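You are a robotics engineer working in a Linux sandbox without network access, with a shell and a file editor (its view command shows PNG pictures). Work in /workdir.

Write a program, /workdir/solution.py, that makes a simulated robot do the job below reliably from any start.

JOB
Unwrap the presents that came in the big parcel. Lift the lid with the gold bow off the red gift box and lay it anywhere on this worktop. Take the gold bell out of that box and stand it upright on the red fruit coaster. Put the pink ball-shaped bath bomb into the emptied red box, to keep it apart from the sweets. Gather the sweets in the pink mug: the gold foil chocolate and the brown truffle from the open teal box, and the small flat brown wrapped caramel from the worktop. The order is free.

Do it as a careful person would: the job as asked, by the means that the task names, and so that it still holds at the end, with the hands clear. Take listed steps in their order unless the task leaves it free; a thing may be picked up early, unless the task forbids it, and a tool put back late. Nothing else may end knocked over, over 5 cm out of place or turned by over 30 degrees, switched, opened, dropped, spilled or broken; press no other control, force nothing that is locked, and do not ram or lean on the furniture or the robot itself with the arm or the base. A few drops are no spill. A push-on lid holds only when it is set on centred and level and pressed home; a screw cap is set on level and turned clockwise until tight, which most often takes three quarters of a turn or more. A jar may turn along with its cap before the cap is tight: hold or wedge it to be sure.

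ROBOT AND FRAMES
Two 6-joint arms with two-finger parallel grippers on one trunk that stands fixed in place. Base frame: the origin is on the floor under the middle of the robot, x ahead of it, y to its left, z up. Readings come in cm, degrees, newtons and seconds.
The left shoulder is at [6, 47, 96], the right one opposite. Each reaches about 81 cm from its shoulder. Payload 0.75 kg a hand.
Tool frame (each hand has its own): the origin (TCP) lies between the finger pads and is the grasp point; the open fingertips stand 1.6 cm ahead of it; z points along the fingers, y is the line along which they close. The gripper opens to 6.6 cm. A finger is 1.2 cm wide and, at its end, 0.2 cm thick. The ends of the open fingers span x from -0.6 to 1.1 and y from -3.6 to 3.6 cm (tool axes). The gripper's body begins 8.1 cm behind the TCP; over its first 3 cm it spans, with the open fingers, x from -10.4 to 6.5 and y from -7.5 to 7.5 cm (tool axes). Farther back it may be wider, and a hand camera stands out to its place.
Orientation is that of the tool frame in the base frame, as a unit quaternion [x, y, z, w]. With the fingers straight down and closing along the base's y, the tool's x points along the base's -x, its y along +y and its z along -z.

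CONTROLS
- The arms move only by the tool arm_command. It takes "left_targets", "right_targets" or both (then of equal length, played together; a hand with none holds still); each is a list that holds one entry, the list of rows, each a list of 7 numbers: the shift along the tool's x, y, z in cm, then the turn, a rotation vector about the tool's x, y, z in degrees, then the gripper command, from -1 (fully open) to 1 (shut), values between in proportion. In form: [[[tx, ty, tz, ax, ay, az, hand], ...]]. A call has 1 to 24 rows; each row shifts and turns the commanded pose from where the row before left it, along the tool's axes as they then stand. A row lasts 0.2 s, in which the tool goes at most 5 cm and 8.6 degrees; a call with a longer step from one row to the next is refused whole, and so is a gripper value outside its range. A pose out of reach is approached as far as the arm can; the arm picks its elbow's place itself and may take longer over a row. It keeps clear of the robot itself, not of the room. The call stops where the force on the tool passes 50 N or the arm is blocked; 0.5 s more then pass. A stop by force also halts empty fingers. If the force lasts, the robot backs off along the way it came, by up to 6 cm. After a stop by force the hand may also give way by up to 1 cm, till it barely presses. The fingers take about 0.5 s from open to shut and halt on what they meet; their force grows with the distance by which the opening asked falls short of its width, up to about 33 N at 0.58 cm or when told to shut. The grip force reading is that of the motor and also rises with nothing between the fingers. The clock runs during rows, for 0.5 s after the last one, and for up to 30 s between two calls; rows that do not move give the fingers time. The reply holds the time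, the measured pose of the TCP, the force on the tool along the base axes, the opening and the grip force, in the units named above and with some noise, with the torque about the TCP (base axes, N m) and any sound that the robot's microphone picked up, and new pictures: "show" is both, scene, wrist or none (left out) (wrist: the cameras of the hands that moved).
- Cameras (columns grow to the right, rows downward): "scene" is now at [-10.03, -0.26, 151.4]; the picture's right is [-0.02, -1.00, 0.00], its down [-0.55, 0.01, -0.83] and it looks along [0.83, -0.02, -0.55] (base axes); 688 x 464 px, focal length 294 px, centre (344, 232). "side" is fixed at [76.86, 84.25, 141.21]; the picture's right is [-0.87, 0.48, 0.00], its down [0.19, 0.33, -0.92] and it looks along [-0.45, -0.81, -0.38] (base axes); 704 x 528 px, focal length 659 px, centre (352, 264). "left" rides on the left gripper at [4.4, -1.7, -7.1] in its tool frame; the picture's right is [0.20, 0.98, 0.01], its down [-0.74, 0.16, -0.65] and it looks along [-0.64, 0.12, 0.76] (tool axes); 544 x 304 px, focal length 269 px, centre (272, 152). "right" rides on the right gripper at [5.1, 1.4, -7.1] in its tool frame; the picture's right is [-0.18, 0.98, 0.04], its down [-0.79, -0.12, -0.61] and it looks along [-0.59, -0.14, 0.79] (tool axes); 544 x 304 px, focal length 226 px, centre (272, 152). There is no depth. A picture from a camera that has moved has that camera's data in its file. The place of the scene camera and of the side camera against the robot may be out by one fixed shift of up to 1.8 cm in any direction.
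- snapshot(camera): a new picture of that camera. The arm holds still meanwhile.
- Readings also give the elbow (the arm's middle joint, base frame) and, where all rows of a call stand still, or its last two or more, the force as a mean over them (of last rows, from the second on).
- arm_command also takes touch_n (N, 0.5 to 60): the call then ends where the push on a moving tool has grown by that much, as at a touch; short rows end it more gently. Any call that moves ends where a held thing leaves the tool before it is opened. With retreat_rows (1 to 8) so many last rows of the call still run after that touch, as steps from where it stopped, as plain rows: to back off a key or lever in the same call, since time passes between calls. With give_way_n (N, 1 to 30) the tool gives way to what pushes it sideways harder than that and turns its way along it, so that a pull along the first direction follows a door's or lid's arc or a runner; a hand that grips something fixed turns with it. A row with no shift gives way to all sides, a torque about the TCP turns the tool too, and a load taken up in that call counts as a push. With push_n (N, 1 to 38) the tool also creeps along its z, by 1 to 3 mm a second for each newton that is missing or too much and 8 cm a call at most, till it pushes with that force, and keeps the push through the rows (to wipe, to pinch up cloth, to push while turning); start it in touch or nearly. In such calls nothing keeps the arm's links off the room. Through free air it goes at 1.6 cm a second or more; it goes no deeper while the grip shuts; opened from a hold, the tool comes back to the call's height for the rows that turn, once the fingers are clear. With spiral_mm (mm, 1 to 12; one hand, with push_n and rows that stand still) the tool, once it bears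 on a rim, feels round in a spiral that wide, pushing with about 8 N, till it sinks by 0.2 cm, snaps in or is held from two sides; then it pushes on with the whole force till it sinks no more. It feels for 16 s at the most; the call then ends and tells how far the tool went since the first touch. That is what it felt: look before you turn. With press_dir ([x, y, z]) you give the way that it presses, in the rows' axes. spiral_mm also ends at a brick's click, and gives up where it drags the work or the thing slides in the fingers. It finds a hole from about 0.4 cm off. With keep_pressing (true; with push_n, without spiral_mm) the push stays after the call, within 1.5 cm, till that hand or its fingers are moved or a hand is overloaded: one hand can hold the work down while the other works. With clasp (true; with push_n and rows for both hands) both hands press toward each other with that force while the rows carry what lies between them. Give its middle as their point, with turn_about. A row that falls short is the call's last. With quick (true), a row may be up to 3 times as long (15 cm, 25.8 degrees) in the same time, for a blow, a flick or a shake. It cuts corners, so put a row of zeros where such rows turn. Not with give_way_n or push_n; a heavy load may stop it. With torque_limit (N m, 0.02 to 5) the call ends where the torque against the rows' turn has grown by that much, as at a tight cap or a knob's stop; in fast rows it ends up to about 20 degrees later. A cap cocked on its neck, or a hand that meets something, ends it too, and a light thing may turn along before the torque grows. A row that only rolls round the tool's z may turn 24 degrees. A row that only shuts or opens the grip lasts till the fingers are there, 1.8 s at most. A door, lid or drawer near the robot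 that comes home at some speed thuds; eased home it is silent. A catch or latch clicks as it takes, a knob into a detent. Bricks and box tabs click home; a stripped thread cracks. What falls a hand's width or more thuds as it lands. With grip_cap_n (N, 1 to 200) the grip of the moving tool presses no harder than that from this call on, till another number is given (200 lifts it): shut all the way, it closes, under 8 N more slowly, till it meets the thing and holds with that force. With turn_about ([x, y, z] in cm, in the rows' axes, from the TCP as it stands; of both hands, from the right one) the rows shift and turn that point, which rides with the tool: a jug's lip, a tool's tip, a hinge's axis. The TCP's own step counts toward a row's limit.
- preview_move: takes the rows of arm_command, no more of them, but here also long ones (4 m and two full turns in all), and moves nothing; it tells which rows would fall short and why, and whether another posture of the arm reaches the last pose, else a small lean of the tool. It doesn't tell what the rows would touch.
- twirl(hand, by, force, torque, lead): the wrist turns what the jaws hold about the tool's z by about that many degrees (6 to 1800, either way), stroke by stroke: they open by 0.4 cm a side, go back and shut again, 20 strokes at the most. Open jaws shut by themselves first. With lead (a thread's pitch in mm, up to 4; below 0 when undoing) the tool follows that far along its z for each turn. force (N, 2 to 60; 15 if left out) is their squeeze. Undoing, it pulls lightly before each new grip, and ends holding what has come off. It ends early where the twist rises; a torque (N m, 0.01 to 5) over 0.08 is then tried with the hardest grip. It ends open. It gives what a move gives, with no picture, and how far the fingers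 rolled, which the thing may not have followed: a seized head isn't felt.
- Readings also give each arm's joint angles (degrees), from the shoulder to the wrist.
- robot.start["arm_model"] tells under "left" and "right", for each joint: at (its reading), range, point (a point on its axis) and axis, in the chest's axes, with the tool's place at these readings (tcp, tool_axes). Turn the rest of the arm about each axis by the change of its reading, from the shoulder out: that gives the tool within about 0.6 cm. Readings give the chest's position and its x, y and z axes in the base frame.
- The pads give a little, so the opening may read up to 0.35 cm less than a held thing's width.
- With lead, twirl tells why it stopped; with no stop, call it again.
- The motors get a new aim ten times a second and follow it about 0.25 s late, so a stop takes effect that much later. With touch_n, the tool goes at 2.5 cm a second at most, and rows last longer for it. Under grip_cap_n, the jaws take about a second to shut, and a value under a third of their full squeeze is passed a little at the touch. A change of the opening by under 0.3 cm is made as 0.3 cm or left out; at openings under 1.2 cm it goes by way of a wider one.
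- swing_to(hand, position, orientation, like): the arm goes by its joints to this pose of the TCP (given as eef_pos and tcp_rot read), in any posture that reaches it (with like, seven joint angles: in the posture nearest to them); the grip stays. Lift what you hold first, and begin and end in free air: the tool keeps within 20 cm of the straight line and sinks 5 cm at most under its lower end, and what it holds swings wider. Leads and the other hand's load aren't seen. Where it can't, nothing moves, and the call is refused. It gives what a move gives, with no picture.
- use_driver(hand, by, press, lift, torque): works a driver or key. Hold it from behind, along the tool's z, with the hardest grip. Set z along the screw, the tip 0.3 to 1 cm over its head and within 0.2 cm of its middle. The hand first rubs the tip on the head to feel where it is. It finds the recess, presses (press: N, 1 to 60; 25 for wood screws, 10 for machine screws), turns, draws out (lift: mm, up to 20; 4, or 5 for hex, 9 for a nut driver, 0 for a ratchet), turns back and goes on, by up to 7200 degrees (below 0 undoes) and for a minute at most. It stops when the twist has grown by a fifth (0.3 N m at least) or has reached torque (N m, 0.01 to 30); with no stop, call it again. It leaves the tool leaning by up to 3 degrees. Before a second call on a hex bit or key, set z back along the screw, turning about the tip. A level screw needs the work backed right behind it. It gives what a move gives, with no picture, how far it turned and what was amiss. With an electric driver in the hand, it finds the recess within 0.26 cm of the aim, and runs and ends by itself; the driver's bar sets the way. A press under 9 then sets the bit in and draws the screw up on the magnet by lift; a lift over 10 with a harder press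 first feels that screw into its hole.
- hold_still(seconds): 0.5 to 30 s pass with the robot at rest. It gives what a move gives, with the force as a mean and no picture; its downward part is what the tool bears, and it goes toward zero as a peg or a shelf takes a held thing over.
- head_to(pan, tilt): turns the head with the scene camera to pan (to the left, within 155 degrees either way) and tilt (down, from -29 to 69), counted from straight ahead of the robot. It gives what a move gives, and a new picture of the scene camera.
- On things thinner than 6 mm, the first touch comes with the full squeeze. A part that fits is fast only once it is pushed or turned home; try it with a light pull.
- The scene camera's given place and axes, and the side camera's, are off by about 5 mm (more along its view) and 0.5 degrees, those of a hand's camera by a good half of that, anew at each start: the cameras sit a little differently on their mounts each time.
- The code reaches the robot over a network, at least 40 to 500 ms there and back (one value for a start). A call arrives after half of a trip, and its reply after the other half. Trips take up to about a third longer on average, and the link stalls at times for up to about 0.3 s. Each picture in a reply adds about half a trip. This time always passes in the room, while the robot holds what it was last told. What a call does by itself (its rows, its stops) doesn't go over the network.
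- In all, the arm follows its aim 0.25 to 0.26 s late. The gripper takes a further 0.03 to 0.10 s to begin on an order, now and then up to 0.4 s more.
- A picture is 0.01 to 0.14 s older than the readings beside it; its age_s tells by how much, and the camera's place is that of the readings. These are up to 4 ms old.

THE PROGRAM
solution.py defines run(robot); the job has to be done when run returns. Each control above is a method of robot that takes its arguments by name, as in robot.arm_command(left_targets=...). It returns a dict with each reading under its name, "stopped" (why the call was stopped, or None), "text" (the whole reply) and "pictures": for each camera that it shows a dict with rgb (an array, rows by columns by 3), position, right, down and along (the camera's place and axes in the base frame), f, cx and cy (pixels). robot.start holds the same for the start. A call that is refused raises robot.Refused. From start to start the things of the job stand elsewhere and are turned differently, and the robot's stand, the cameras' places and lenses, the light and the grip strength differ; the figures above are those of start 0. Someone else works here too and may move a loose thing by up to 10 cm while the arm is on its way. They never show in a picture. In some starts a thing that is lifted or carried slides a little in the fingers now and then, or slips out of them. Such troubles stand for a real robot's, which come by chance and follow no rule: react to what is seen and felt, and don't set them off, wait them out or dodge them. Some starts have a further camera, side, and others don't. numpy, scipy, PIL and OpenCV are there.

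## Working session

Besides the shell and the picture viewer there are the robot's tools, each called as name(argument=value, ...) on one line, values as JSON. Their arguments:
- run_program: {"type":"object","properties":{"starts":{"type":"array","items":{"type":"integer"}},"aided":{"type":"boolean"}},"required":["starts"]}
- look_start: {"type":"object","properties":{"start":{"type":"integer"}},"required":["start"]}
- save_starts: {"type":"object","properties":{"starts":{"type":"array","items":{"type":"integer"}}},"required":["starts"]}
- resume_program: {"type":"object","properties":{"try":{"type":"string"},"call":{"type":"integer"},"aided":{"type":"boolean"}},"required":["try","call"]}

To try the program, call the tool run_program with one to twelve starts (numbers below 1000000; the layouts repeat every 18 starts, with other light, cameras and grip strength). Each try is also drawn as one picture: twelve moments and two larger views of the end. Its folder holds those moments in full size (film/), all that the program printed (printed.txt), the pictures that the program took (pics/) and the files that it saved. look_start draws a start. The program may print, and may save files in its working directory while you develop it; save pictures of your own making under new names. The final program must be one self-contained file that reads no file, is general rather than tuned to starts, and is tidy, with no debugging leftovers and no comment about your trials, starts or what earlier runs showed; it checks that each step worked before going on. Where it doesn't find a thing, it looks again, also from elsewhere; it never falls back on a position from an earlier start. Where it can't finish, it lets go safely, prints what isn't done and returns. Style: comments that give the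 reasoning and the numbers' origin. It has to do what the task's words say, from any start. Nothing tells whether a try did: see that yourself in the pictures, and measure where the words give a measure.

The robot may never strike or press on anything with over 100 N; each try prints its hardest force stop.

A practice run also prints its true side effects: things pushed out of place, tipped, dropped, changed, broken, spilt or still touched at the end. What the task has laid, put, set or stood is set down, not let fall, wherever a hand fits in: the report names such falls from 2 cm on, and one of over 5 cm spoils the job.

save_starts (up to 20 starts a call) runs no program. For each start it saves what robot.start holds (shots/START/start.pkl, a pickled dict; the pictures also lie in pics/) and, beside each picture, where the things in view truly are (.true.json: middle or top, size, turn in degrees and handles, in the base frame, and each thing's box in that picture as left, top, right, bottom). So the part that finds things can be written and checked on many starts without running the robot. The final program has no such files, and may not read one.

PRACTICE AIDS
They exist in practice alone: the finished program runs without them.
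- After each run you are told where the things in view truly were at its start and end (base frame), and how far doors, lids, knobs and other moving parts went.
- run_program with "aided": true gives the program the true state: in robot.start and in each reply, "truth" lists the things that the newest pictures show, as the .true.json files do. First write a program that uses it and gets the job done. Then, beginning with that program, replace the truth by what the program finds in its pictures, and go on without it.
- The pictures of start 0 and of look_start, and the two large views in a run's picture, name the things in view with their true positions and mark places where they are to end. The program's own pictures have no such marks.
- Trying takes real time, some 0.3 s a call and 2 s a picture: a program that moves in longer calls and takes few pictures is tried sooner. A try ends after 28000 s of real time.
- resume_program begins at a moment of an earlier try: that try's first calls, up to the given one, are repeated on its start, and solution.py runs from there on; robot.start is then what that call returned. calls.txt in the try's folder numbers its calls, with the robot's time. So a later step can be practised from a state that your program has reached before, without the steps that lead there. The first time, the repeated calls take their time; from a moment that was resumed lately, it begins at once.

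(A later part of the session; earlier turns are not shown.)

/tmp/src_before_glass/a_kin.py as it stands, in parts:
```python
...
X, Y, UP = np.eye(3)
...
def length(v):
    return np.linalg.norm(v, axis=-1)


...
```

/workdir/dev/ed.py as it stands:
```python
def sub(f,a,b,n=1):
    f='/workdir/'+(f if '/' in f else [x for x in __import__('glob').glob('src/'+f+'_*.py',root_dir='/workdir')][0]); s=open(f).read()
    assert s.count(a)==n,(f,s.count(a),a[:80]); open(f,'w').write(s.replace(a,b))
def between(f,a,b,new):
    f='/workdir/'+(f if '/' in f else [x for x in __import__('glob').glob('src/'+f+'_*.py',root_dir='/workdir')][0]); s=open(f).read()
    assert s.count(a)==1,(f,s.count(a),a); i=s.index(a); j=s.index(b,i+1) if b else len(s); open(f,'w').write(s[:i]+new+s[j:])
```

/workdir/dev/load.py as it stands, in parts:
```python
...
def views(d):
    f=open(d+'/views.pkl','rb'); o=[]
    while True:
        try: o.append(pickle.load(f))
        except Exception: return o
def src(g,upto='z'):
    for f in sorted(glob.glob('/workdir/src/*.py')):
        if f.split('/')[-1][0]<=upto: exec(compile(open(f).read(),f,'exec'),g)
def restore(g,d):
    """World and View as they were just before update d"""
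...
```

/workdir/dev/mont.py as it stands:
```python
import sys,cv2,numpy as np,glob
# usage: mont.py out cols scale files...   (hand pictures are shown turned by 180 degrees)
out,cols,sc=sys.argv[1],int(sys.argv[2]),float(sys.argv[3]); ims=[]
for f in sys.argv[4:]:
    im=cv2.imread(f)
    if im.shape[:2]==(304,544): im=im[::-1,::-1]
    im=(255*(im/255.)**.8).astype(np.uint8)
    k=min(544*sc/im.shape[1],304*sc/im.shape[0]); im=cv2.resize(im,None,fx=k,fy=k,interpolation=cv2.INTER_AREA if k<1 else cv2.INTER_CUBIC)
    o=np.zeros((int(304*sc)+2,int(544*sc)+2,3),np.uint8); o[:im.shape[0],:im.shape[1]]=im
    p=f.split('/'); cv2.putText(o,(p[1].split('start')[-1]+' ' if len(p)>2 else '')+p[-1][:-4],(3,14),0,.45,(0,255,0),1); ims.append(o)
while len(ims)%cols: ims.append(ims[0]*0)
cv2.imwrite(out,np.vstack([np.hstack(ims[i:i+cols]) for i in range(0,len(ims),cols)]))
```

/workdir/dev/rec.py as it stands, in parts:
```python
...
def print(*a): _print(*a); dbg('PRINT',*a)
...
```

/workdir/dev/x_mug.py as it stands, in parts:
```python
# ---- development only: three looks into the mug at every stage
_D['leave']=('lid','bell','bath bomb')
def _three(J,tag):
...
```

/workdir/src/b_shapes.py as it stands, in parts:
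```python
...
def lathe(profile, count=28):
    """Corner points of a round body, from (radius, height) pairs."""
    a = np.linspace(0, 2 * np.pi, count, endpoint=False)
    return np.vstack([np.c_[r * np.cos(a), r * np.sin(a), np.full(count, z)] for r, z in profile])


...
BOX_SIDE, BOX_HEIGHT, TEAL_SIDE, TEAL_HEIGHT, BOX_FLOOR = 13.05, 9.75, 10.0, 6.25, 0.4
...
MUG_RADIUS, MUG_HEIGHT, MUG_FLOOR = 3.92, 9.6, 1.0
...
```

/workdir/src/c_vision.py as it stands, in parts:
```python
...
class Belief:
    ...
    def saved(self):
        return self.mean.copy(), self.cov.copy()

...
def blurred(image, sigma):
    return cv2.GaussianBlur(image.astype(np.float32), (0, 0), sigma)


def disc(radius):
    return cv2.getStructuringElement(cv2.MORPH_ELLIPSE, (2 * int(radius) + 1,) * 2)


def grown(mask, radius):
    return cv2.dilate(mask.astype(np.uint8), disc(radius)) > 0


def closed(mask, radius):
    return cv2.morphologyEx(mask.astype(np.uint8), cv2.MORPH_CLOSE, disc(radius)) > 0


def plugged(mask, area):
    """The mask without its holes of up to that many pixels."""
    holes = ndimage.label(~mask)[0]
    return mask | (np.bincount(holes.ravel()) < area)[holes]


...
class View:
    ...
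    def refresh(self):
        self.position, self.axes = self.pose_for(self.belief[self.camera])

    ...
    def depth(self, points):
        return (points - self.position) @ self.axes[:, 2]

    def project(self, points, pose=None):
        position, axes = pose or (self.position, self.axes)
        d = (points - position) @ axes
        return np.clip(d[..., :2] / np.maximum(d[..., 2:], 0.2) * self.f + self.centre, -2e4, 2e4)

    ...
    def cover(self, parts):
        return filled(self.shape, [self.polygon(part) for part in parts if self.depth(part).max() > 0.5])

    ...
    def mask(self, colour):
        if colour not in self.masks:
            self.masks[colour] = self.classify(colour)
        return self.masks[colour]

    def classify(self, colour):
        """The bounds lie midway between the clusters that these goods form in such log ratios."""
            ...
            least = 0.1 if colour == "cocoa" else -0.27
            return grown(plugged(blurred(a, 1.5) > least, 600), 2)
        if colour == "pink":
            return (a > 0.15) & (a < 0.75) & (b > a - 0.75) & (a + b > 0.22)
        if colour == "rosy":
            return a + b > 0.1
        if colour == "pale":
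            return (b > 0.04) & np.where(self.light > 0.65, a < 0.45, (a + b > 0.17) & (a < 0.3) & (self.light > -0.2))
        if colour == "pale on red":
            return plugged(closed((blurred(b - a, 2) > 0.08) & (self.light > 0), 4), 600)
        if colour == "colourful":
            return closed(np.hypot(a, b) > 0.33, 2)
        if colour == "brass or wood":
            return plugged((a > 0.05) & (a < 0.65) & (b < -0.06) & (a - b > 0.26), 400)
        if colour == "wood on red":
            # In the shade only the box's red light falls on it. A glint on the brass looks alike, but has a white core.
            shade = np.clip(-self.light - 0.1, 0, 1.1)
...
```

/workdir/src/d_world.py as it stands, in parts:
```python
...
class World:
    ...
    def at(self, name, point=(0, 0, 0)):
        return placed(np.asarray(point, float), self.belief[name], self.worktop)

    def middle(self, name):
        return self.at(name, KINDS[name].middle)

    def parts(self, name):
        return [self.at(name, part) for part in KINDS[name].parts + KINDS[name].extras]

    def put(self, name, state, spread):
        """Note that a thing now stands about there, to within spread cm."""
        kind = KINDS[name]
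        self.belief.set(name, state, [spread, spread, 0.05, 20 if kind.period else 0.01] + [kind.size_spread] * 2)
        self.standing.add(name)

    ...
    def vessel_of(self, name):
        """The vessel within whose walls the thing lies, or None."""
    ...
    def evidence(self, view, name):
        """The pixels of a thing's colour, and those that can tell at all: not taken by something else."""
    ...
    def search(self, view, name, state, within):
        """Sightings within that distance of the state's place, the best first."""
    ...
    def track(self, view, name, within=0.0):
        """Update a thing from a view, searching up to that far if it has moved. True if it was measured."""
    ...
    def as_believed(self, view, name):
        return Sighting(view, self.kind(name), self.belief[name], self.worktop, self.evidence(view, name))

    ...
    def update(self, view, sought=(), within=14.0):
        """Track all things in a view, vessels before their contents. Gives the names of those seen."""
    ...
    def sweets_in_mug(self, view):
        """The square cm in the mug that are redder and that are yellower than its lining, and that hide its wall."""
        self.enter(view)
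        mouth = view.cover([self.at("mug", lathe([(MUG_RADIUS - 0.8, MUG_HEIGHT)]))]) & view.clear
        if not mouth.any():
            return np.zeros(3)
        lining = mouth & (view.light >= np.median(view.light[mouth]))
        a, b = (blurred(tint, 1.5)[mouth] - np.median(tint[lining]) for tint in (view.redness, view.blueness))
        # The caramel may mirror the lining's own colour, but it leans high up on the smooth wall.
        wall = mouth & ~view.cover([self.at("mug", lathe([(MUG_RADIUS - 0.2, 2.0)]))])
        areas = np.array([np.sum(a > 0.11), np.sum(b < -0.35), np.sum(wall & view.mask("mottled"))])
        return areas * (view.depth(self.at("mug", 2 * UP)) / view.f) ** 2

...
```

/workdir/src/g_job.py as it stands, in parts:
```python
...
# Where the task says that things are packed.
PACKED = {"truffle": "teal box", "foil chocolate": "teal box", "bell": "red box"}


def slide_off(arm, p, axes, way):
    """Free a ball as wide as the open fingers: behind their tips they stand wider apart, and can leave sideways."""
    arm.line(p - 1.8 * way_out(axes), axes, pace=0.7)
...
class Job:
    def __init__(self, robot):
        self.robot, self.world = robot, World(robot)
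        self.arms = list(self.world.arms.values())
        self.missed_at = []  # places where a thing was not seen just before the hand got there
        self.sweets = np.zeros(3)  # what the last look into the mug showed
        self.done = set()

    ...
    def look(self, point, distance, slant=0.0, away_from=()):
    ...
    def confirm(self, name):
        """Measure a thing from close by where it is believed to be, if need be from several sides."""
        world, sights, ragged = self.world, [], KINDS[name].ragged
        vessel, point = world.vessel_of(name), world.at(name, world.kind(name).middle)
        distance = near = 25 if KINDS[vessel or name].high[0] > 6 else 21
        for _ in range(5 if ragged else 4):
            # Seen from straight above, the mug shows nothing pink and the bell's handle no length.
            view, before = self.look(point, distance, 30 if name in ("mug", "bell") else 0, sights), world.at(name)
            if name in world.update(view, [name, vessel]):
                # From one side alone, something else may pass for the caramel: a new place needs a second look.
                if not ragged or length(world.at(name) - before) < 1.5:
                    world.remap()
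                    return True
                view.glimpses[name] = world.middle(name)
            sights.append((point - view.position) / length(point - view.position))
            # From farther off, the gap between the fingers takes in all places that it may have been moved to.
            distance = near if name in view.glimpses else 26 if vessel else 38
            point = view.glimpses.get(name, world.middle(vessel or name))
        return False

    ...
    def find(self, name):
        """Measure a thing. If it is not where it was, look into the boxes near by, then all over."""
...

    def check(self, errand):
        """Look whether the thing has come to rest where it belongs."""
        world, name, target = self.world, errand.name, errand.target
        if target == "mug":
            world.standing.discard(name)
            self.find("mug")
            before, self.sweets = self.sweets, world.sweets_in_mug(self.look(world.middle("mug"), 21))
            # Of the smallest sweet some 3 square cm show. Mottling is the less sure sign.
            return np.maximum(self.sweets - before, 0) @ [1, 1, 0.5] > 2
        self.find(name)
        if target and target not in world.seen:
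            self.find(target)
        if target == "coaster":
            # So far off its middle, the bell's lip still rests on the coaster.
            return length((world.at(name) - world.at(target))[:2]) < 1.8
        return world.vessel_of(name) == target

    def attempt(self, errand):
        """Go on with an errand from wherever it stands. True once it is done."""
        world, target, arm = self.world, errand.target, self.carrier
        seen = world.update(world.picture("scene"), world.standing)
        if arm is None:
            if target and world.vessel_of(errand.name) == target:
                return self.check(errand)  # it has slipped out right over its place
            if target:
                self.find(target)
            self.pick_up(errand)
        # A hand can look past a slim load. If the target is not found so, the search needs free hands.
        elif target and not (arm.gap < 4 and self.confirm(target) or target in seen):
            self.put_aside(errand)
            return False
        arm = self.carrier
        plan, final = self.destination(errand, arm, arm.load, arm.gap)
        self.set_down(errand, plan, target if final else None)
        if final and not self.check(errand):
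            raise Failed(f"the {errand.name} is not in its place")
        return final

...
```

View /tmp/m.png

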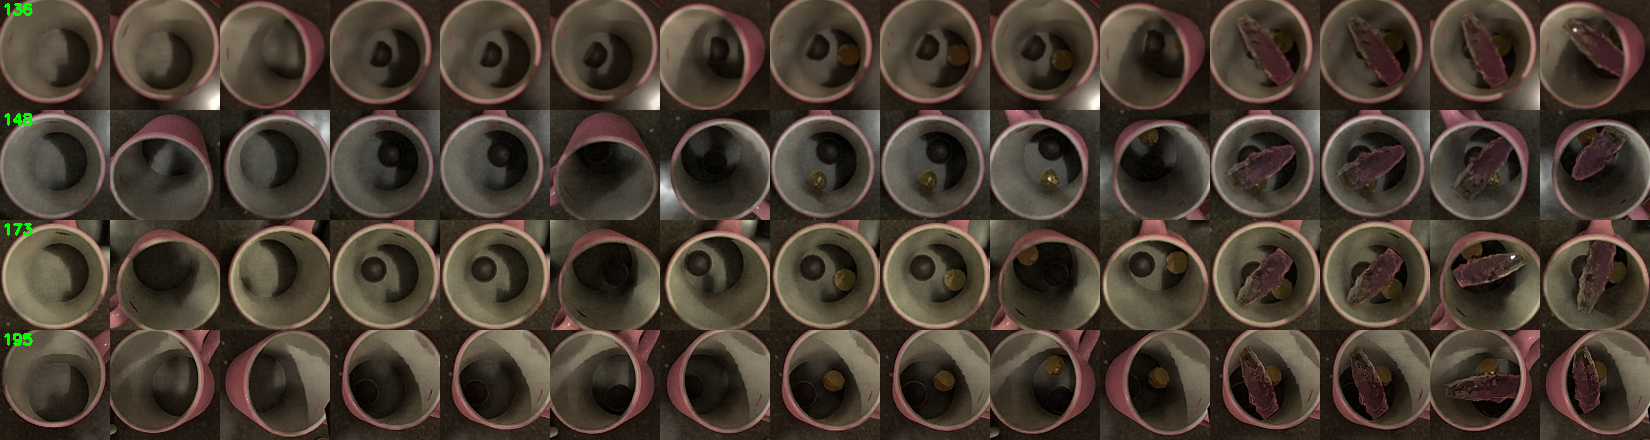

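```bash
cd /workdir && cat > dev/sw2.py <<'E'
import sys; sys.path.insert(0,'/workdir/dev')
from load import *
import re
src(globals()); out=[]
for r in sorted(glob.glob('/workdir/runs/0*')):
    if int(r.split('/')[-1][:3]) not in (28,31,39,45,46,48,53): continue
    lab={}; e='empty'
    for l in open(r+'/out.txt'):
        if 'ERRAND' in l: e=l.split()[2]
        if 'SWEETS' in l: lab[int(re.search(r'view(\d+)',l)[1])]=e
    for d in views(r):
        if d['tag']!='inmug': continue
        W,v=restore(globals(),d); o=dict(run=r.split('/')[-1],n=d['n'],e=lab[d['n']])
        for rim in (.8,.6):
            mouth=v.cover([W.at("mug",lathe([(MUG_RADIUS-rim,MUG_HEIGHT)]))])&v.clear
            lining=mouth&(v.light>=np.median(v.light[mouth]))
            a,b=(blurred(t,1.5)[mouth]-np.median(t[lining]) for t in (v.redness,v.blueness))
            wall=~v.cover([W.at("mug",lathe([(MUG_RADIUS-0.2,2.0)]))])
            o[rim]=dict(a=a,b=b,l=v.light[mouth]-np.median(v.light[lining]),wall=wall[mouth],mot=v.mask('mottled')[mouth])
        o['k']=(v.depth(W.at("mug",2*UP))/v.f)**2
        p=W.at('mug',6*UP); uv=v.project(p); k=130/(10*v.f/v.depth(p))
        o['im']=cv2.warpAffine(v.rgb[...,::-1],np.array([[k,0,65-k*uv[0]],[0,k,65-k*uv[1]]]),(130,130),flags=cv2.INTER_CUBIC)
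        out.append(o)
pickle.dump(out,open('/workdir/tmp/sw.pkl','wb')); print(len(out))
E
python dev/sw2.py && python - <<'E'
import pickle,numpy as np
np.set_printoptions(precision=2,suppress=True,linewidth=200)
O=pickle.load(open('/workdir/tmp/sw.pkl','rb'))
for rim in(.8,.6):
  for nm,f in [(f'b<{t}',lambda d,t=t:d['b']<t) for t in(-.35,-.3,-.25,-.2)]+[(f'b+.5a<{t}',lambda d,t=t:d['b']+.5*d['a']<t) for t in(-.25,-.2,-.15)]:
    pos=sorted(f(o[rim]).sum()*o['k'] for o in O if o['e']=='foil' and o['run'][:3]!='048'); neg=sorted(f(o[rim]).sum()*o['k'] for o in O if o['e'] in('empty','truffle') and o['run'][:3]!='048')
    print(rim,nm,'foil',np.array(pos[:8]),'none',np.array(neg[-5:]))
E
```

```text
256
0.8 b<-0.35 foil [0.14 0.24 0.26 1.2  1.78 1.91 1.95 2.01] none [0.23 0.5  0.58 0.87 1.95]
0.8 b<-0.3 foil [0.38 1.1  1.5  1.62 1.94 2.37 2.7  2.72] none [1.18 1.74 1.83 3.03 3.13]
0.8 b<-0.25 foil [1.58 2.22 2.24 2.32 2.99 3.36 3.61 3.75] none [3.75 4.15 4.24 4.39 4.41]
0.8 b<-0.2 foil [3.19 3.33 3.83 4.05 4.08 4.53 4.64 4.83] none [7.97 8.14 8.51 8.7  9.72]
0.8 b+.5a<-0.25 foil [0.09 0.28 1.5  1.52 1.92 2.29 2.55 2.79] none [1.19 1.36 1.51 1.84 2.58]
0.8 b+.5a<-0.2 foil [0.82 1.26 2.66 2.83 3.09 3.43 3.49 3.72] none [3.1  3.2  3.36 4.27 5.25]
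0.8 b+.5a<-0.15 foil [3.55 3.76 3.86 4.08 4.38 4.53 4.74 4.94] none [8.01 8.93 9.24 9.49 9.63]
0.6 b<-0.35 foil [0.26 0.36 0.47 1.79 1.92 1.94 1.97 2.29] none [0.34 0.47 0.49 0.75 1.95]
0.6 b<-0.3 foil [0.85 1.6  1.62 2.16 2.34 2.7  2.82 2.82] none [1.23 1.65 1.7  2.98 3.01]
0.6 b<-0.25 foil [2.17 2.99 2.99 3.11 3.31 3.35 3.75 3.8 ] none [3.42 3.63 4.11 4.38 4.45]
0.6 b<-0.2 foil [3.32 4.06 4.36 4.57 4.8  4.83 4.93 5.01] none [7.84 7.89 8.5  8.62 9.9 ]
0.6 b+.5a<-0.25 foil [0.15 0.66 1.5  2.17 2.29 2.66 2.75 2.79] none [1.19 1.22 1.47 1.84 2.52]
0.6 b+.5a<-0.2 foil [1.39 1.47 3.09 3.43 3.6  3.62 3.7  3.73] none [2.86 3.14 3.32 4.22 5.19]
0.6 b+.5a<-0.15 foil [3.55 4.38 4.52 4.65 4.72 4.74 4.94 4.95] none [7.89 8.83 9.12 9.59 9.63]
```

```bash
cd /workdir && python - <<'E'
import pickle,numpy as np,cv2,itertools
np.set_printoptions(precision=1,suppress=True,linewidth=200)
O=pickle.load(open('/workdir/tmp/sw.pkl','rb'))
for o in O:
    d=o[.6]; o['f']=np.array([(d['a']>.11).sum(),(d['b']<-.3).sum(),(d['wall']&d['mot']).sum()])*o['k']
order=['empty','truffle','foil','caramel']; Wt=dict(truffle=[.5,0,0],foil=[.1,1,0],caramel=[.15,0,.15]); rows=[]
for i,e in enumerate(order[1:]):
    pos=[];neg=[]
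    for run in sorted({o['run'] for o in O}):
        if run[:3]=='048': continue
        B=[o for o in O if o['run']==run and o['e']==order[i]]; A=[o for o in O if o['run']==run and o['e']==e]
        bs=[np.zeros(3)] if e=='truffle' else [b['f'] for b in B]
        for b in bs[:1]:
            pos+=[(np.maximum(a['f']-b,0)@Wt[e],a,a['f']-b) for a in A]
        for b in bs: neg+=[(np.maximum(a['f']-b,0)@Wt[e],a,a['f']-b) for a in B]
    pos.sort(key=lambda x:x[0]); neg.sort(key=lambda x:-x[0])
    print(e,len(pos),'POS',*[f'{s:.2f}{d}' for s,a,d in pos[:7]]); print('   NEG',*[f'{s:.2f}{d}' for s,a,d in neg[:5]])
    rows.append(np.hstack([a['im'] for s,a,d in pos[:7]+neg[:5]]))
X=[o for o in O if o['run'][:3]=='048']
for o in X: print(o['run'],o['n'],o['e'],o['f'])
X=[o['im'] for o in X]; X+= [X[0]*0]*(-len(X)%12)
rows+=[np.hstack(X[i:i+12]) for i in range(0,len(X),12)]
cv2.imwrite('/tmp/m.png',(255*(np.vstack(rows)/255)**.7).astype(np.uint8))
E
```

```text
truffle 76 POS 1.02[2.  0.2 4.1] 1.35[2.7 1.1 1.8] 1.41[2.8 0.1 1.2] 1.45[ 2.9  0.  11.5] 1.54[3.1 0.  4.1] 1.85[3.7 0.  0.2] 1.86[3.7 0.  1.1]
   NEG 0.64[1.3 0.  1.5] 0.62[1.2 0.  6.3] 0.55[1.1 0.  1.2] 0.44[0.9 0.  4.9] 0.42[0.8 0.1 1. ]
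foil 76 POS 0.73[-0.1  0.7 -0.9] 1.08[ 2.4  0.8 -0.1] 1.70[1.3 1.6 2.3] 1.88[ 1.   1.8 -0.2] 2.44[2.2 2.2 0.5] 2.44[8.4 1.6 3.5] 2.51[4.8 2.  1. ]
   NEG 1.14[-3.4  1.1 -0.7] 1.09[-0.1  1.1  0.7] 0.73[1.9 0.5 0.2] 0.59[-1.4  0.6 -1.2] 0.55[-2.   0.5  0.5]
caramel 75 POS 1.04[ 6.9 -1.1 -2.5] 1.43[ 6.8 -0.8  2.7] 1.72[ 9.5 -1.2  1.9] 1.88[11.1 -1.2  1.4] 1.93[ 9.  -0.3  3.9] 1.96[ 5.9 -0.4  7.1] 2.06[ 9.6 -1.2  4.2]
   NEG 1.13[6.9 1.2 0.6] 1.12[ 4.3 -2.7  3.2] 1.06[ 3.9 -2.6  3.2] 0.86[5.6 1.7 0.1] 0.77[4.6 1.7 0.6]
048_start36 66 caramel [28.2  0.8 15.1]
048_start37 22 truffle [ 9.8  3.3 11.6]
048_start37 31 foil [10.3  3.1 11.5]
048_start37 41 foil [15.6  6.3 10.8]
048_start37 50 caramel [14.6  6.8 10.1]
048_start38 22 truffle [9.5 0.1 5.9]
048_start38 43 foil [18.   4.8  5.2]
048_start38 52 caramel [18.3  5.   8.5]
048_start38 62 caramel [19.5  5.3  7.8]
048_start41 22 truffle [9.4 3.7 0.5]
048_start41 31 foil [11.   7.7  1.4]
048_start42 22 truffle [0.3 0.  4.2]
048_start42 38 truffle [8.3 0.  5. ]
048_start42 47 foil [13.8  4.  11.2]
048_start45 22 truffle [5.7 1.1 4.2]
048_start45 31 foil [11.6  8.3  3.5]
048_start45 48 caramel [21.3  3.4 24.4]
```

View /tmp/m.png

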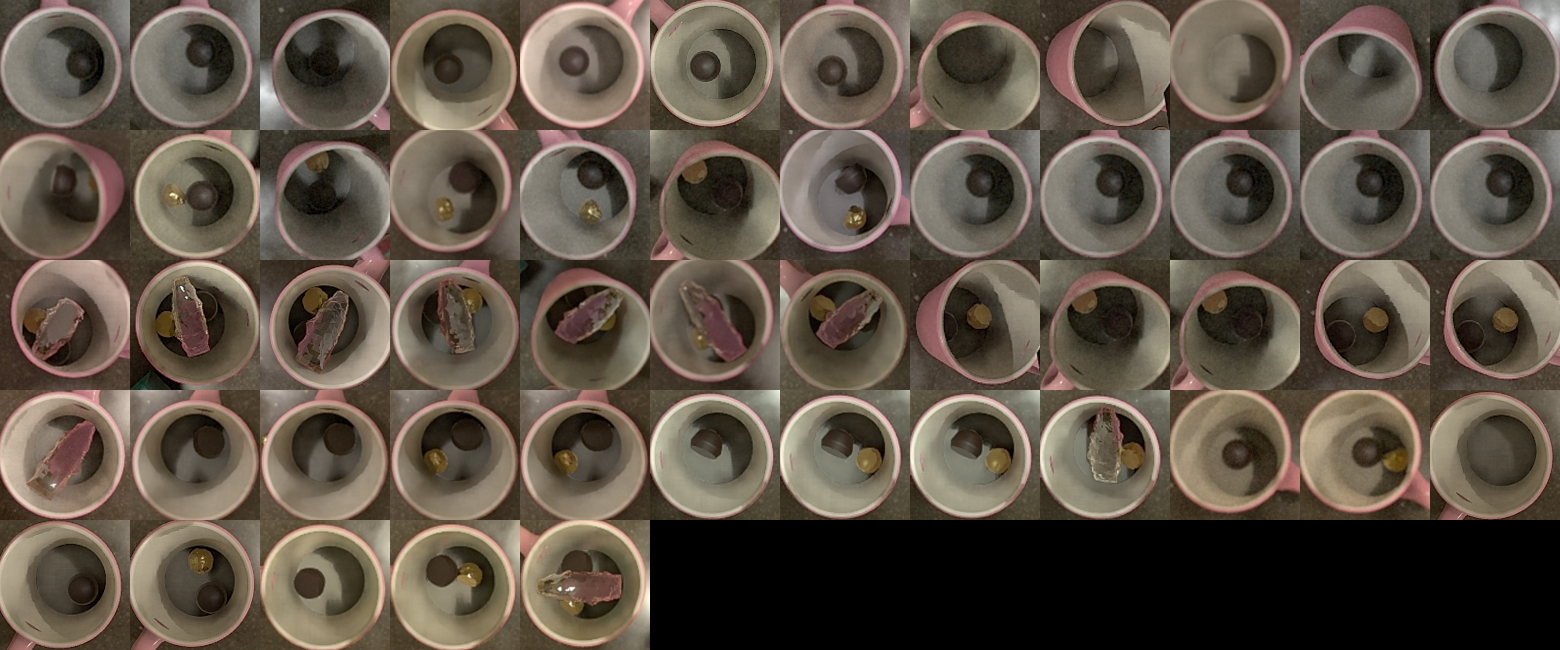

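```bash
cd /workdir && PYTHONPATH=dev python - <<'E'
from ed import *
sub('d','lathe([(MUG_RADIUS - 0.8, MUG_HEIGHT)])','lathe([(MUG_RADIUS - 0.6, MUG_HEIGHT)])')
sub('d','np.sum(b < -0.35)','np.sum(b < -0.3)')
sub('c','''    def project(self, points, pose=None):''','''    def toward(self, point):
        return (point - self.position) / length(point - self.position)

    def project(self, points, pose=None):''')
sub('g','sights.append((point - view.position) / length(point - view.position))','sights.append(view.toward(point))')
sub('g','''"bell": "red box"}
''','''"bell": "red box"}
# What one more square cm of red, of yellow and of mottled wall in the mug says for a sweet. A sum of 1 is
# about a third of what the whole sweet shows.
SIGNS = {"truffle": (0.55, 0, 0), "foil chocolate": (0.1, 0.9, 0), "caramel": (0.15, 0, 0.15)}
''')
between('g','    def check(self, errand):','        self.find(name)\n        if target and target not in world.seen','''    def in_mug(self, name, looks):
        """Whether a sweet has joined those in the mug. From one side, the near rim may hide it."""
        world, sights = self.world, []
        world.standing.discard(name)
        self.find("mug")
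        for _ in range(looks):
            view = self.look(world.middle("mug"), 21, 0, sights)
            shown = world.sweets_in_mug(view)
            if np.maximum(shown - self.sweets, 0) @ SIGNS[name] > 1:
                self.sweets = shown
                return True
            sights.append(view.toward(world.middle("mug")))
        return False

    def check(self, errand, looks=3):
        """Look whether the thing has come to rest where it belongs."""
        world, name, target = self.world, errand.name, errand.target
        if target == "mug":
            return self.in_mug(name, looks)
''')
sub('g','''                return self.check(errand)  # it has slipped out right over its place
''','''                # It has slipped out right over its place. As it may have bounced off, it has to show at first sight.
                return self.check(errand, looks=1)
''')
sub('g','# what the last look into the mug showed','# what shows of the sweets that are in the mug so far')
E
cat dev/ed.py; sed -n '/def in_mug/,/def attempt/p' src/g_job.py
grep -n -E "view(7[0-9]) " runs/048_start41/out.txt | cut -c1-160; python dev/mont.py /tmp/m.png 3 1.1 runs/048_start41/v{72,73,75}.jpg runs/048_start36/v{24,30,39}.jpg
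```

```text
def sub(f,a,b,n=1):
    f='/workdir/'+(f if '/' in f else [x for x in __import__('glob').glob('src/'+f+'_*.py',root_dir='/workdir')][0]); s=open(f).read()
    assert s.count(a)==n,(f,s.count(a),a[:80]); open(f,'w').write(s.replace(a,b))
def between(f,a,b,new):
    f='/workdir/'+(f if '/' in f else [x for x in __import__('glob').glob('src/'+f+'_*.py',root_dir='/workdir')][0]); s=open(f).read()
    assert s.count(a)==1,(f,s.count(a),a); i=s.index(a); j=s.index(b,i+1) if b else len(s); open(f,'w').write(s[:i]+new+s[j:])
    def in_mug(self, name, looks):
        """Whether a sweet has joined those in the mug. From one side, the near rim may hide it."""
        world, sights = self.world, []
        world.standing.discard(name)
        self.find("mug")
        for _ in range(looks):
            view = self.look(world.middle("mug"), 21, 0, sights)
            shown = world.sweets_in_mug(view)
            if np.maximum(shown - self.sweets, 0) @ SIGNS[name] > 1:
                self.sweets = shown
                return True
            sights.append(view.toward(world.middle("mug")))
        return False

    def check(self, errand, looks=3):
        """Look whether the thing has come to rest where it belongs."""
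        world, name, target = self.world, errand.name, errand.target
        if target == "mug":
            return self.in_mug(name, looks)
        self.find(name)
        if target and target not in world.seen:
            self.find(target)
        if target == "coaster":
            # So far off its middle, the bell's lip still rests on the coaster.
            return length((world.at(name) - world.at(target))[:2]) < 1.8
        return world.vessel_of(name) == target

    def attempt(self, errand):
145:303 view70 r bath: BATH0 bath[-0.92 -0.44  0.09]
155:316 view71 s all: RED 0 LID0 TEAL0 MUG0 BELL1 
156:319 view72 r bath/red : RED 0 TEAL0 red [-0.27 -0.52  0.07]
157:322 view73 r bath/red : RED 0 LID0 red [-0.26 -0.51  0.07]
158:324 view74 r bath/red : RED 0 LID0 TEAL0 BELL1 red [-0.26 -0.52  0.07]
159:327 view75 r bath/red : RED 0 LID1 MUG0 COAS2 BELL0 red [-0.26 -0.52  0.05]
160:329 view76 r bath/red : RED 0 TEAL0 mug- red [-0.26 -0.52  0.06]
161:332 view77 r bath/red : RED 0 LID0 BELL0 red [-0.26 -0.52  0.06]
162:334 view78 r bath/red : RED 0 LID0 TEAL0 BELL0 red [-0.26 -0.52  0.05]
163:336 view79 r bath/red : RED 0 TEAL0 mug- red [-0.26 -0.52  0.05]
```

View /tmp/m.png

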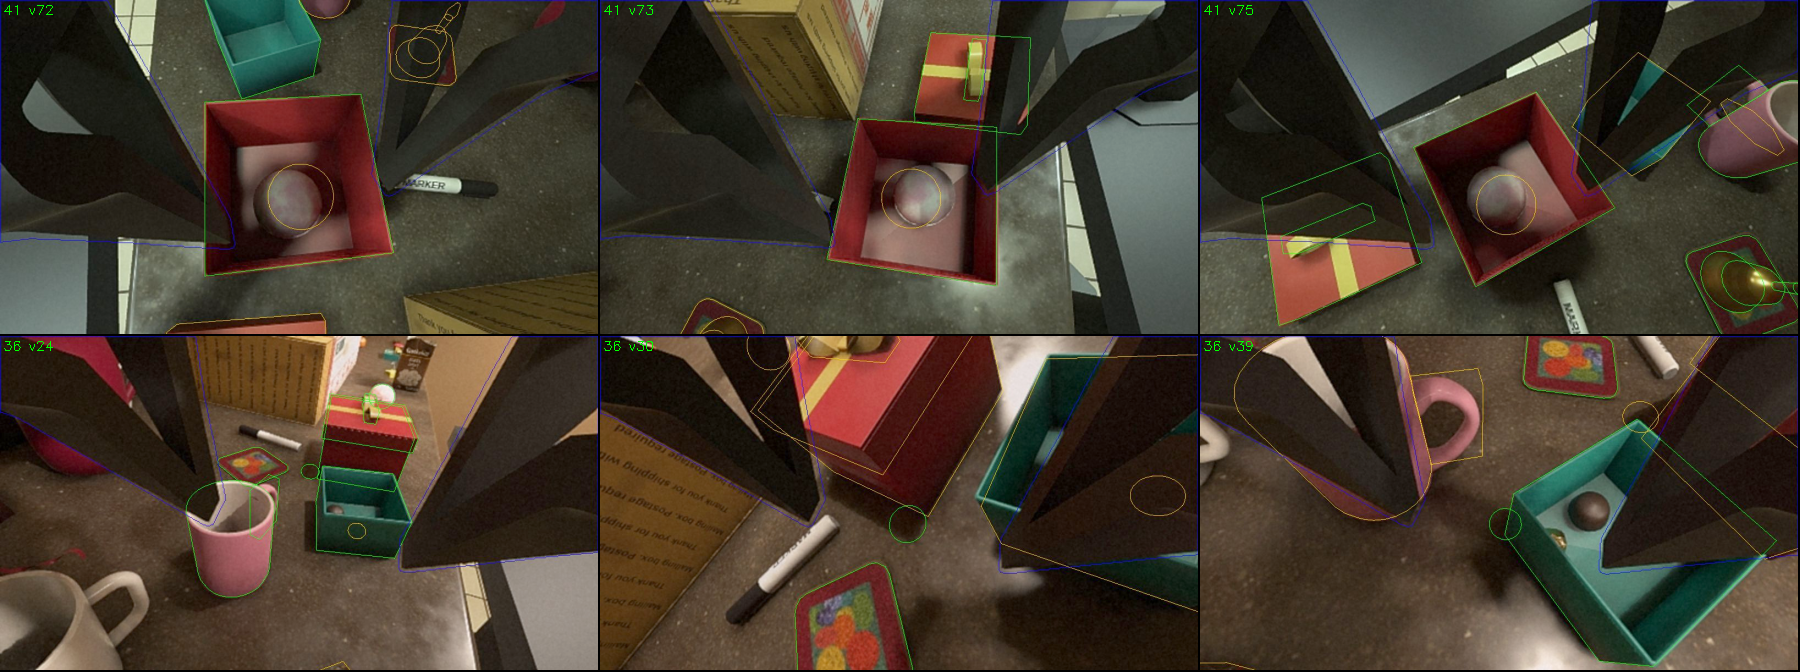

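```bash
cd /workdir && cat > dev/coll.py <<'E'
import sys; sys.path.insert(0,'/workdir/dev')
from load import *
src(globals()); B=[];S=[]
for r in sorted(glob.glob('/workdir/runs/0*')):
    if int(r.split('/')[-1][:3]) not in (20,28,31,39,45,46,48,53): continue
    for d in views(r):
        d['run']=r.split('/')[-1]; t=d['tag']
        if not isinstance(t,list) or len(t)>2: continue
        if t==['bath bomb','red box'] or t==['red box',None] and d['view']['camera']!='scene': B.append(d)
        if t[0] in('truffle','foil chocolate') and t[1] is None: S.append(d)
pickle.dump(B,open('/workdir/tmp/bb.pkl','wb')); pickle.dump(S,open('/workdir/tmp/ss.pkl','wb')); print(len(B),len(S))
E
python dev/coll.py && cat > dev/bb.py <<'E'
import sys; sys.path.insert(0,'/workdir/dev')
from load import *
src(globals()); np.set_printoptions(precision=2,suppress=True,linewidth=200)
R=[]
for d in pickle.load(open('/workdir/tmp/bb.pkl','rb')):
    W,v=restore(globals(),d); W.track(v,'red box',0); pos=d['tag'][0]=='bath bomb'
    if not pos: W.put('bath bomb',np.r_[W.at('red box')[:2],BOX_FLOOR,0,1,1],3.)
    best=(W.search(v,'bath bomb',W.belief['bath bomb'],14) or [None])[0]; ok=W.track(v,'bath bomb',14)
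    m,k=W.evidence(v,'bath bomb'); body=v.cover(W.parts('bath bomb'))&k if pos else k&False; rest=k&~grown(body,6)
    if k.sum()<500: continue
    x=blurred(v.blueness-v.redness,2)
    R.append((pos,best.score if best else -1,ok,d['run'],d['n'],np.percentile(x[body],[20,50]) if body.any() else 0,np.percentile(v.light[body],[20,50]) if body.any() else 0,np.percentile(x[rest],[90,97])))
P=sorted([r for r in R if r[0]],key=lambda r:r[1]); N=sorted([r for r in R if not r[0]],key=lambda r:(-r[1],-r[-1][1]))
print(len(P),sum(r[2] for r in P),len(N),sum(r[2] for r in N))
for r in P[:14]+[r for r in P[14:] if not r[2]]+N[:6]: print(r[0],f'{r[1]:.2f}',*r[2:])
E
python dev/bb.py
```

```text
262 27
98 71 164 23
True -1.00 False 028_start134 70 [-0.18 -0.14] [0.99 1.03] [-0.05  0.03]
True -1.00 False 028_start134 72 [-1.16 -0.73] [-0.26  0.11] [-0.36 -0.25]
True -1.00 False 028_start134 73 [-0.77 -0.27] [-0.1   0.68] [-0.62 -0.22]
True -1.00 False 028_start134 76 [-0.19 -0.15] [0.93 0.98] [-0.05  0.04]
True -1.00 False 028_start134 78 [-1.19 -0.74] [-0.25  0.12] [-0.37 -0.25]
True -1.00 False 028_start134 79 [-0.71 -0.24] [-0.08  0.73] [-0.59 -0.24]
True -1.00 False 045_start167 65 [-0.58 -0.14] [-0.89  0.05] [-0.19  0.03]
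True -0.23 False 048_start41 76 [-0.68 -0.04] [-0.49  0.36] [-0.22 -0.1 ]
True -0.23 False 048_start41 72 [-0.96 -0.08] [-0.93  0.32] [-0.2  -0.11]
True -0.21 False 028_start134 71 [-0.04 -0.02] [1.09 1.12] [0.07 0.09]
True -0.19 False 020_start113 70 [-0.57 -0.13] [-1.27 -0.25] [-0.23 -0.04]
True -0.18 False 048_start41 85 [-0.72 -0.04] [-0.6  0.4] [-0.25 -0.11]
True -0.18 False 028_start134 77 [-0.03 -0.02] [1.15 1.19] [0.07 0.09]
True -0.12 False 031_start149 68 [-0.65 -0.23] [-1.1  -0.04] [-0.31 -0.27]
True -0.07 False 048_start41 75 [-0.52 -0.11] [-0.66  0.27] [-0.23 -0.04]
True -0.03 False 048_start41 88 [-0.18 -0.01] [0.1  0.45] [-0.29 -0.06]
True 0.13 False 048_start41 74 [-0.76  0.06] [-0.8   0.46] [-0.29 -0.17]
True 0.18 False 048_start41 87 [-0.3   0.06] [0.07 0.6 ] [-0.32 -0.18]
True 0.19 False 031_start149 65 [-0.49  0.05] [-0.24  0.49] [-0.27 -0.08]
True 0.20 False 031_start149 67 [-0.36  0.08] [-0.24  0.41] [-0.45 -0.13]
True 0.21 False 048_start41 73 [-0.25  0.  ] [-0.11  0.56] [-0.12 -0.01]
True 0.23 False 039_start150 71 [0.14 0.25] [0.89 1.27] [0.18 0.23]
True 0.26 False 048_start41 78 [-0.42  0.07] [-0.09  0.72] [-0.27 -0.13]
True 0.28 False 031_start149 66 [-0.12 -0.  ] [0.5  0.76] [-0.05 -0.02]
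True 0.30 False 048_start41 79 [-0.24  0.07] [0.21 0.65] [-0.23 -0.05]
True 0.35 False 048_start41 86 [-0.12  0.06] [0.4  0.65] [-0.15 -0.02]
True 0.43 False 048_start41 77 [-0.11  0.07] [0.53 0.8 ] [-0.15 -0.02]
False 0.99 True 045_start163 68 0 0 [0.18 0.28]
False 0.98 True 039_start152 73 0 0 [0.19 0.27]
False 0.97 True 039_start161 72 0 0 [0.2  0.28]
False 0.96 True 046_start173 76 0 0 [0.18 0.26]
False 0.94 True 046_start173 74 0 0 [0.16 0.25]
False 0.93 True 031_start148 72 0 0 [0.15 0.23]
```

```bash
cd /workdir && python - <<'E'
import sys; sys.path.insert(0,'/workdir/dev')
from load import *
src(globals())
D={(d['run'],d['n']):d for d in pickle.load(open('/workdir/tmp/bb.pkl','rb'))}
cols=[]
for key in [('045_start167',65),('048_start41',72),('048_start41',74),('048_start41',77),('020_start113',70),('031_start149',65),('031_start149',66),('039_start150',71),('028_start134',71),('045_start163',68)]:
    W,v=restore(globals(),D[key]); p=W.at('red box',4*UP); uv=v.project(p); k=160/(16*v.f/v.depth(p))
    w=lambda im: cv2.warpAffine(im,np.array([[k,0,80-k*uv[0]],[0,k,80-k*uv[1]]]),(160,160))
    c=lambda x,lo,hi: cv2.applyColorMap(np.clip((x-lo)/(hi-lo)*255,0,255).astype(np.uint8),cv2.COLORMAP_TURBO)
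    cols.append(np.vstack([w(v.rgb[...,::-1]),w(c(blurred(v.blueness-v.redness,2),-.3,.3)),w(c(blurred(v.redness,2),-.1,.5)),w(c(blurred(v.blueness,2),-.1,.5))]))
cv2.imwrite('/tmp/m.png',np.hstack(cols))
E
```

```text
(no output)
```

View /tmp/m.png

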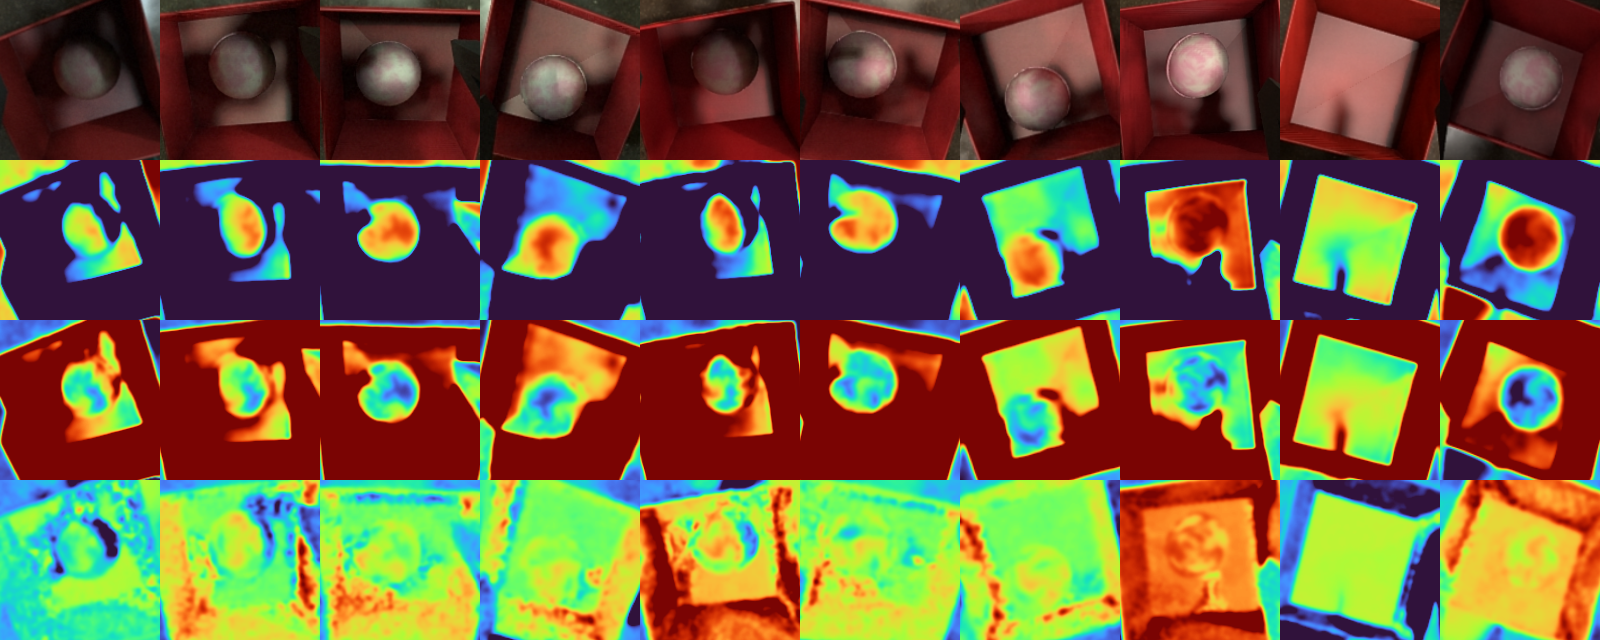

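```bash
cd /workdir && cat > dev/bb.py <<'E'
import sys; sys.path.insert(0,'/workdir/dev')
from load import *
src(globals()); np.set_printoptions(precision=2,suppress=True,linewidth=200)
def rule(t,g,lo,li):
    def f(v):
        x=blurred(v.blueness-v.redness,2); core=(x>t)&(v.light>li)
        return plugged(closed(grown(core,g*v.scale)&(x>lo),4),600)
    return f
def rule2(t,g,drop,li):
    def f(v):
        x=blurred(v.blueness-v.redness,2); peak=cv2.dilate(np.where(v.light>li,x,-1).astype(np.float32),disc(g*v.scale))
        return plugged(closed((peak>t)&(x>peak-drop),4),600)
    return f
rules={'now':lambda v:v.classify('pale on red'),'h.8':rule(.08,.8,-.15,0),'h1.2':rule(.08,1.2,-.08,-.5),'h.5':rule(.06,.5,-.3,-.5),'p2.25':rule2(.1,2,.25,0),'p2.18':rule2(.1,2,.18,0),'p1.3':rule2(.1,1.2,.3,0)}
R={k:[] for k in rules}
for d in pickle.load(open('/workdir/tmp/bb.pkl','rb')):
    W,v=restore(globals(),d); W.track(v,'red box',0); pos=W.vessel_of('bath bomb')=='red box' and d['run']!='028_start134'
    if not pos: W.put('bath bomb',np.r_[W.at('red box')[:2],BOX_FLOOR,0,1,1],1.)
    else: W.put('bath bomb',W.belief['bath bomb'],1.)
    s=W.belief.saved()
    for k,f in rules.items():
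        W.belief.restore(s); v.refresh(); v.masks['pale on red']=f(v); R[k].append((pos,W.track(v,'bath bomb',14),d['run'][9:]+':'+str(d['n'])))
for k,r in R.items(): print(k,sum(p and o for p,o,_ in r),'/',sum(p for p,o,_ in r),'miss',*[n for p,o,n in r if p and not o],'FALSE',*[n for p,o,n in r if o and not p])
E
python dev/bb.py
```

```text
now 94 / 115 miss 113:70 115:80 137:66 149:65 149:66 149:67 149:68 150:71 167:65 182:74 41:72 41:73 41:74 41:75 41:76 41:78 41:79 41:85 41:86 41:87 41:88 FALSE 135:66 41:84
h.8 100 / 115 miss 113:70 115:80 118:77 137:66 145:70 146:73 147:82 149:68 161:73 167:65 184:72 41:72 41:75 41:76 41:85 FALSE 112:73 112:81 150:65 41:84
h1.2 91 / 115 miss 108:65 112:88 113:70 115:79 115:80 118:77 135:73 137:66 145:70 146:73 147:82 149:68 151:71 152:71 152:72 155:66 161:72 161:73 163:67 167:65 164:68 184:72 41:72 41:76 FALSE 112:73 112:81 135:59 135:65 150:59 150:65 41:84
h.5 96 / 115 miss 108:65 113:70 115:80 137:66 145:70 146:73 147:82 148:73 149:68 150:71 161:73 167:65 179:76 164:68 184:72 41:72 41:75 41:76 41:85 FALSE 112:73 112:81 135:65 150:59 150:65 41:84
p2.25 90 / 115 miss 108:65 112:88 113:70 115:78 115:79 115:80 128:71 135:73 137:66 146:73 147:82 148:73 149:68 151:71 152:71 155:66 160:66 161:73 167:65 167:66 178:65 170:71 175:71 182:73 41:72 FALSE 112:73 112:81 135:59 135:65 150:59 150:65 164:61 184:65 41:84
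p2.18 93 / 115 miss 110:71 113:70 115:80 124:73 128:72 129:77 130:88 132:71 141:71 145:70 147:82 149:68 151:71 160:66 161:73 167:65 169:65 178:65 164:68 181:65 41:72 41:76 FALSE 112:73 112:81 135:59 135:65 150:59 150:65 41:84
p1.3 98 / 115 miss 108:65 113:70 115:80 136:77 137:66 145:70 146:73 147:82 149:68 161:73 163:67 167:65 169:65 164:68 41:72 41:76 41:85 FALSE 135:59 135:65 135:66 150:65 41:84
```

```bash
cd /workdir && cat > dev/ss.py <<'E'
import sys; sys.path.insert(0,'/workdir/dev')
from load import *
src(globals()); np.set_printoptions(precision=2,suppress=True,linewidth=200); ims=[]
for d in pickle.load(open('/workdir/tmp/ss.pkl','rb')):
    W,v=restore(globals(),d); n=d['tag'][0]; seen=W.update(v,d['tag']); s=W.as_believed(v,n); t=d['T'].get(n)
    body=v.cover(W.parts(n))&W.evidence(v,n)[1]; ring=grown(v.cover(W.parts(n)),8)&~grown(v.cover(W.parts(n)),3)&W.evidence(v,n)[1]
    if body.any(): print(d['run'][9:],d['n'],n[:4],n in seen,f'sc {s.score:.2f} seen {s.seen:.2f} bare {v.mask("bare")[body].mean():.2f} mot {v.mask("mottled")[body].mean():.2f}',np.array([np.median(x[body]) for x in(v.redness,v.blueness,v.light)]))
    p=W.middle(n); uv=v.project(p); k=130/(9*v.f/v.depth(p)); im=cv2.warpAffine(v.rgb[...,::-1],np.array([[k,0,65-k*uv[0]],[0,k,65-k*uv[1]]]),(130,130)); im=(255*(im/255)**.7).astype(np.uint8)
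    cv2.putText(im,d['run'][9:]+':'+str(d['n'])+n[0],(2,12),0,.45,(0,255,0) if n in seen else (0,200,255),1); ims.append(im)
ims+=[ims[0]*0]*(-len(ims)%10); cv2.imwrite('/tmp/m.png',np.vstack([np.hstack(ims[i:i+10]) for i in range(0,len(ims),10)]))
E
python dev/ss.py
```

```text
36 22 truf False sc 0.12 seen 0.99 bare 0.00 mot 0.47 [ 0.14 -0.37 -0.95]
36 24 truf True sc 0.55 seen 0.87 bare 0.00 mot 0.84 [ 0.18 -0.29 -0.54]
36 25 truf True sc 0.43 seen 0.94 bare 0.00 mot 0.31 [ 0.14 -0.25 -1.18]
36 26 truf True sc 0.40 seen 0.94 bare 0.00 mot 0.82 [ 0.43 -0.31 -1.08]
36 27 truf False sc 0.07 seen 0.90 bare 0.00 mot 0.95 [ 0.53 -0.22 -1.16]
36 30 truf True sc 0.38 seen 0.91 bare 0.01 mot 0.71 [ 0.27 -0.27 -1.04]
36 39 foil True sc 0.03 seen 0.46 bare 0.07 mot 0.73 [ 0.17 -0.24 -0.99]
36 41 foil True sc 0.59 seen 0.99 bare 0.00 mot 0.97 [ 0.22 -0.35 -1.13]
36 45 foil False sc -0.38 seen 1.00 bare 0.51 mot 0.24 [ 0.05 -0.12 -0.52]
36 46 foil False sc -0.57 seen 1.00 bare 0.57 mot 0.14 [-0.03  0.03  0.12]
36 47 foil False sc 0.13 seen 1.00 bare 0.00 mot 0.17 [ 0.28 -0.17 -0.91]
36 48 foil False sc -0.11 seen 0.72 bare 0.00 mot 0.13 [ 0.16 -0.36 -0.88]
37 34 foil True sc 0.57 seen 1.00 bare 0.01 mot 0.95 [ 0.06 -0.47 -0.2 ]
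37 35 foil True sc 0.44 seen 0.96 bare 0.01 mot 0.96 [ 0.06 -0.55 -0.17]
37 36 foil True sc 0.47 seen 1.00 bare 0.01 mot 0.98 [ 0.07 -0.55 -0.29]
37 37 foil True sc 0.62 seen 1.00 bare 0.01 mot 0.97 [ 0.07 -0.56 -0.25]
42 25 truf False sc 0.26 seen 1.00 bare 0.00 mot 0.97 [ 0.32 -0.06 -1.21]
42 26 truf True sc 0.65 seen 1.00 bare 0.00 mot 0.96 [ 0.32 -0.04 -1.18]
42 27 truf True sc 0.32 seen 0.66 bare 0.01 mot 0.91 [ 0.18  0.01 -1.74]
42 28 truf True sc 0.57 seen 1.00 bare 0.03 mot 0.87 [ 0.15 -0.05 -1.69]
42 31 truf True sc 0.25 seen 1.00 bare 0.00 mot 0.97 [ 0.32 -0.07 -1.29]
42 32 truf True sc 0.50 seen 0.71 bare 0.02 mot 0.84 [ 0.17 -0.01 -1.74]
42 33 truf True sc 0.15 seen 0.83 bare 0.03 mot 0.93 [ 0.2  -0.03 -1.59]
42 34 truf False sc -0.07 seen 0.74 bare 0.02 mot 0.75 [ 0.15  0.03 -1.9 ]
```

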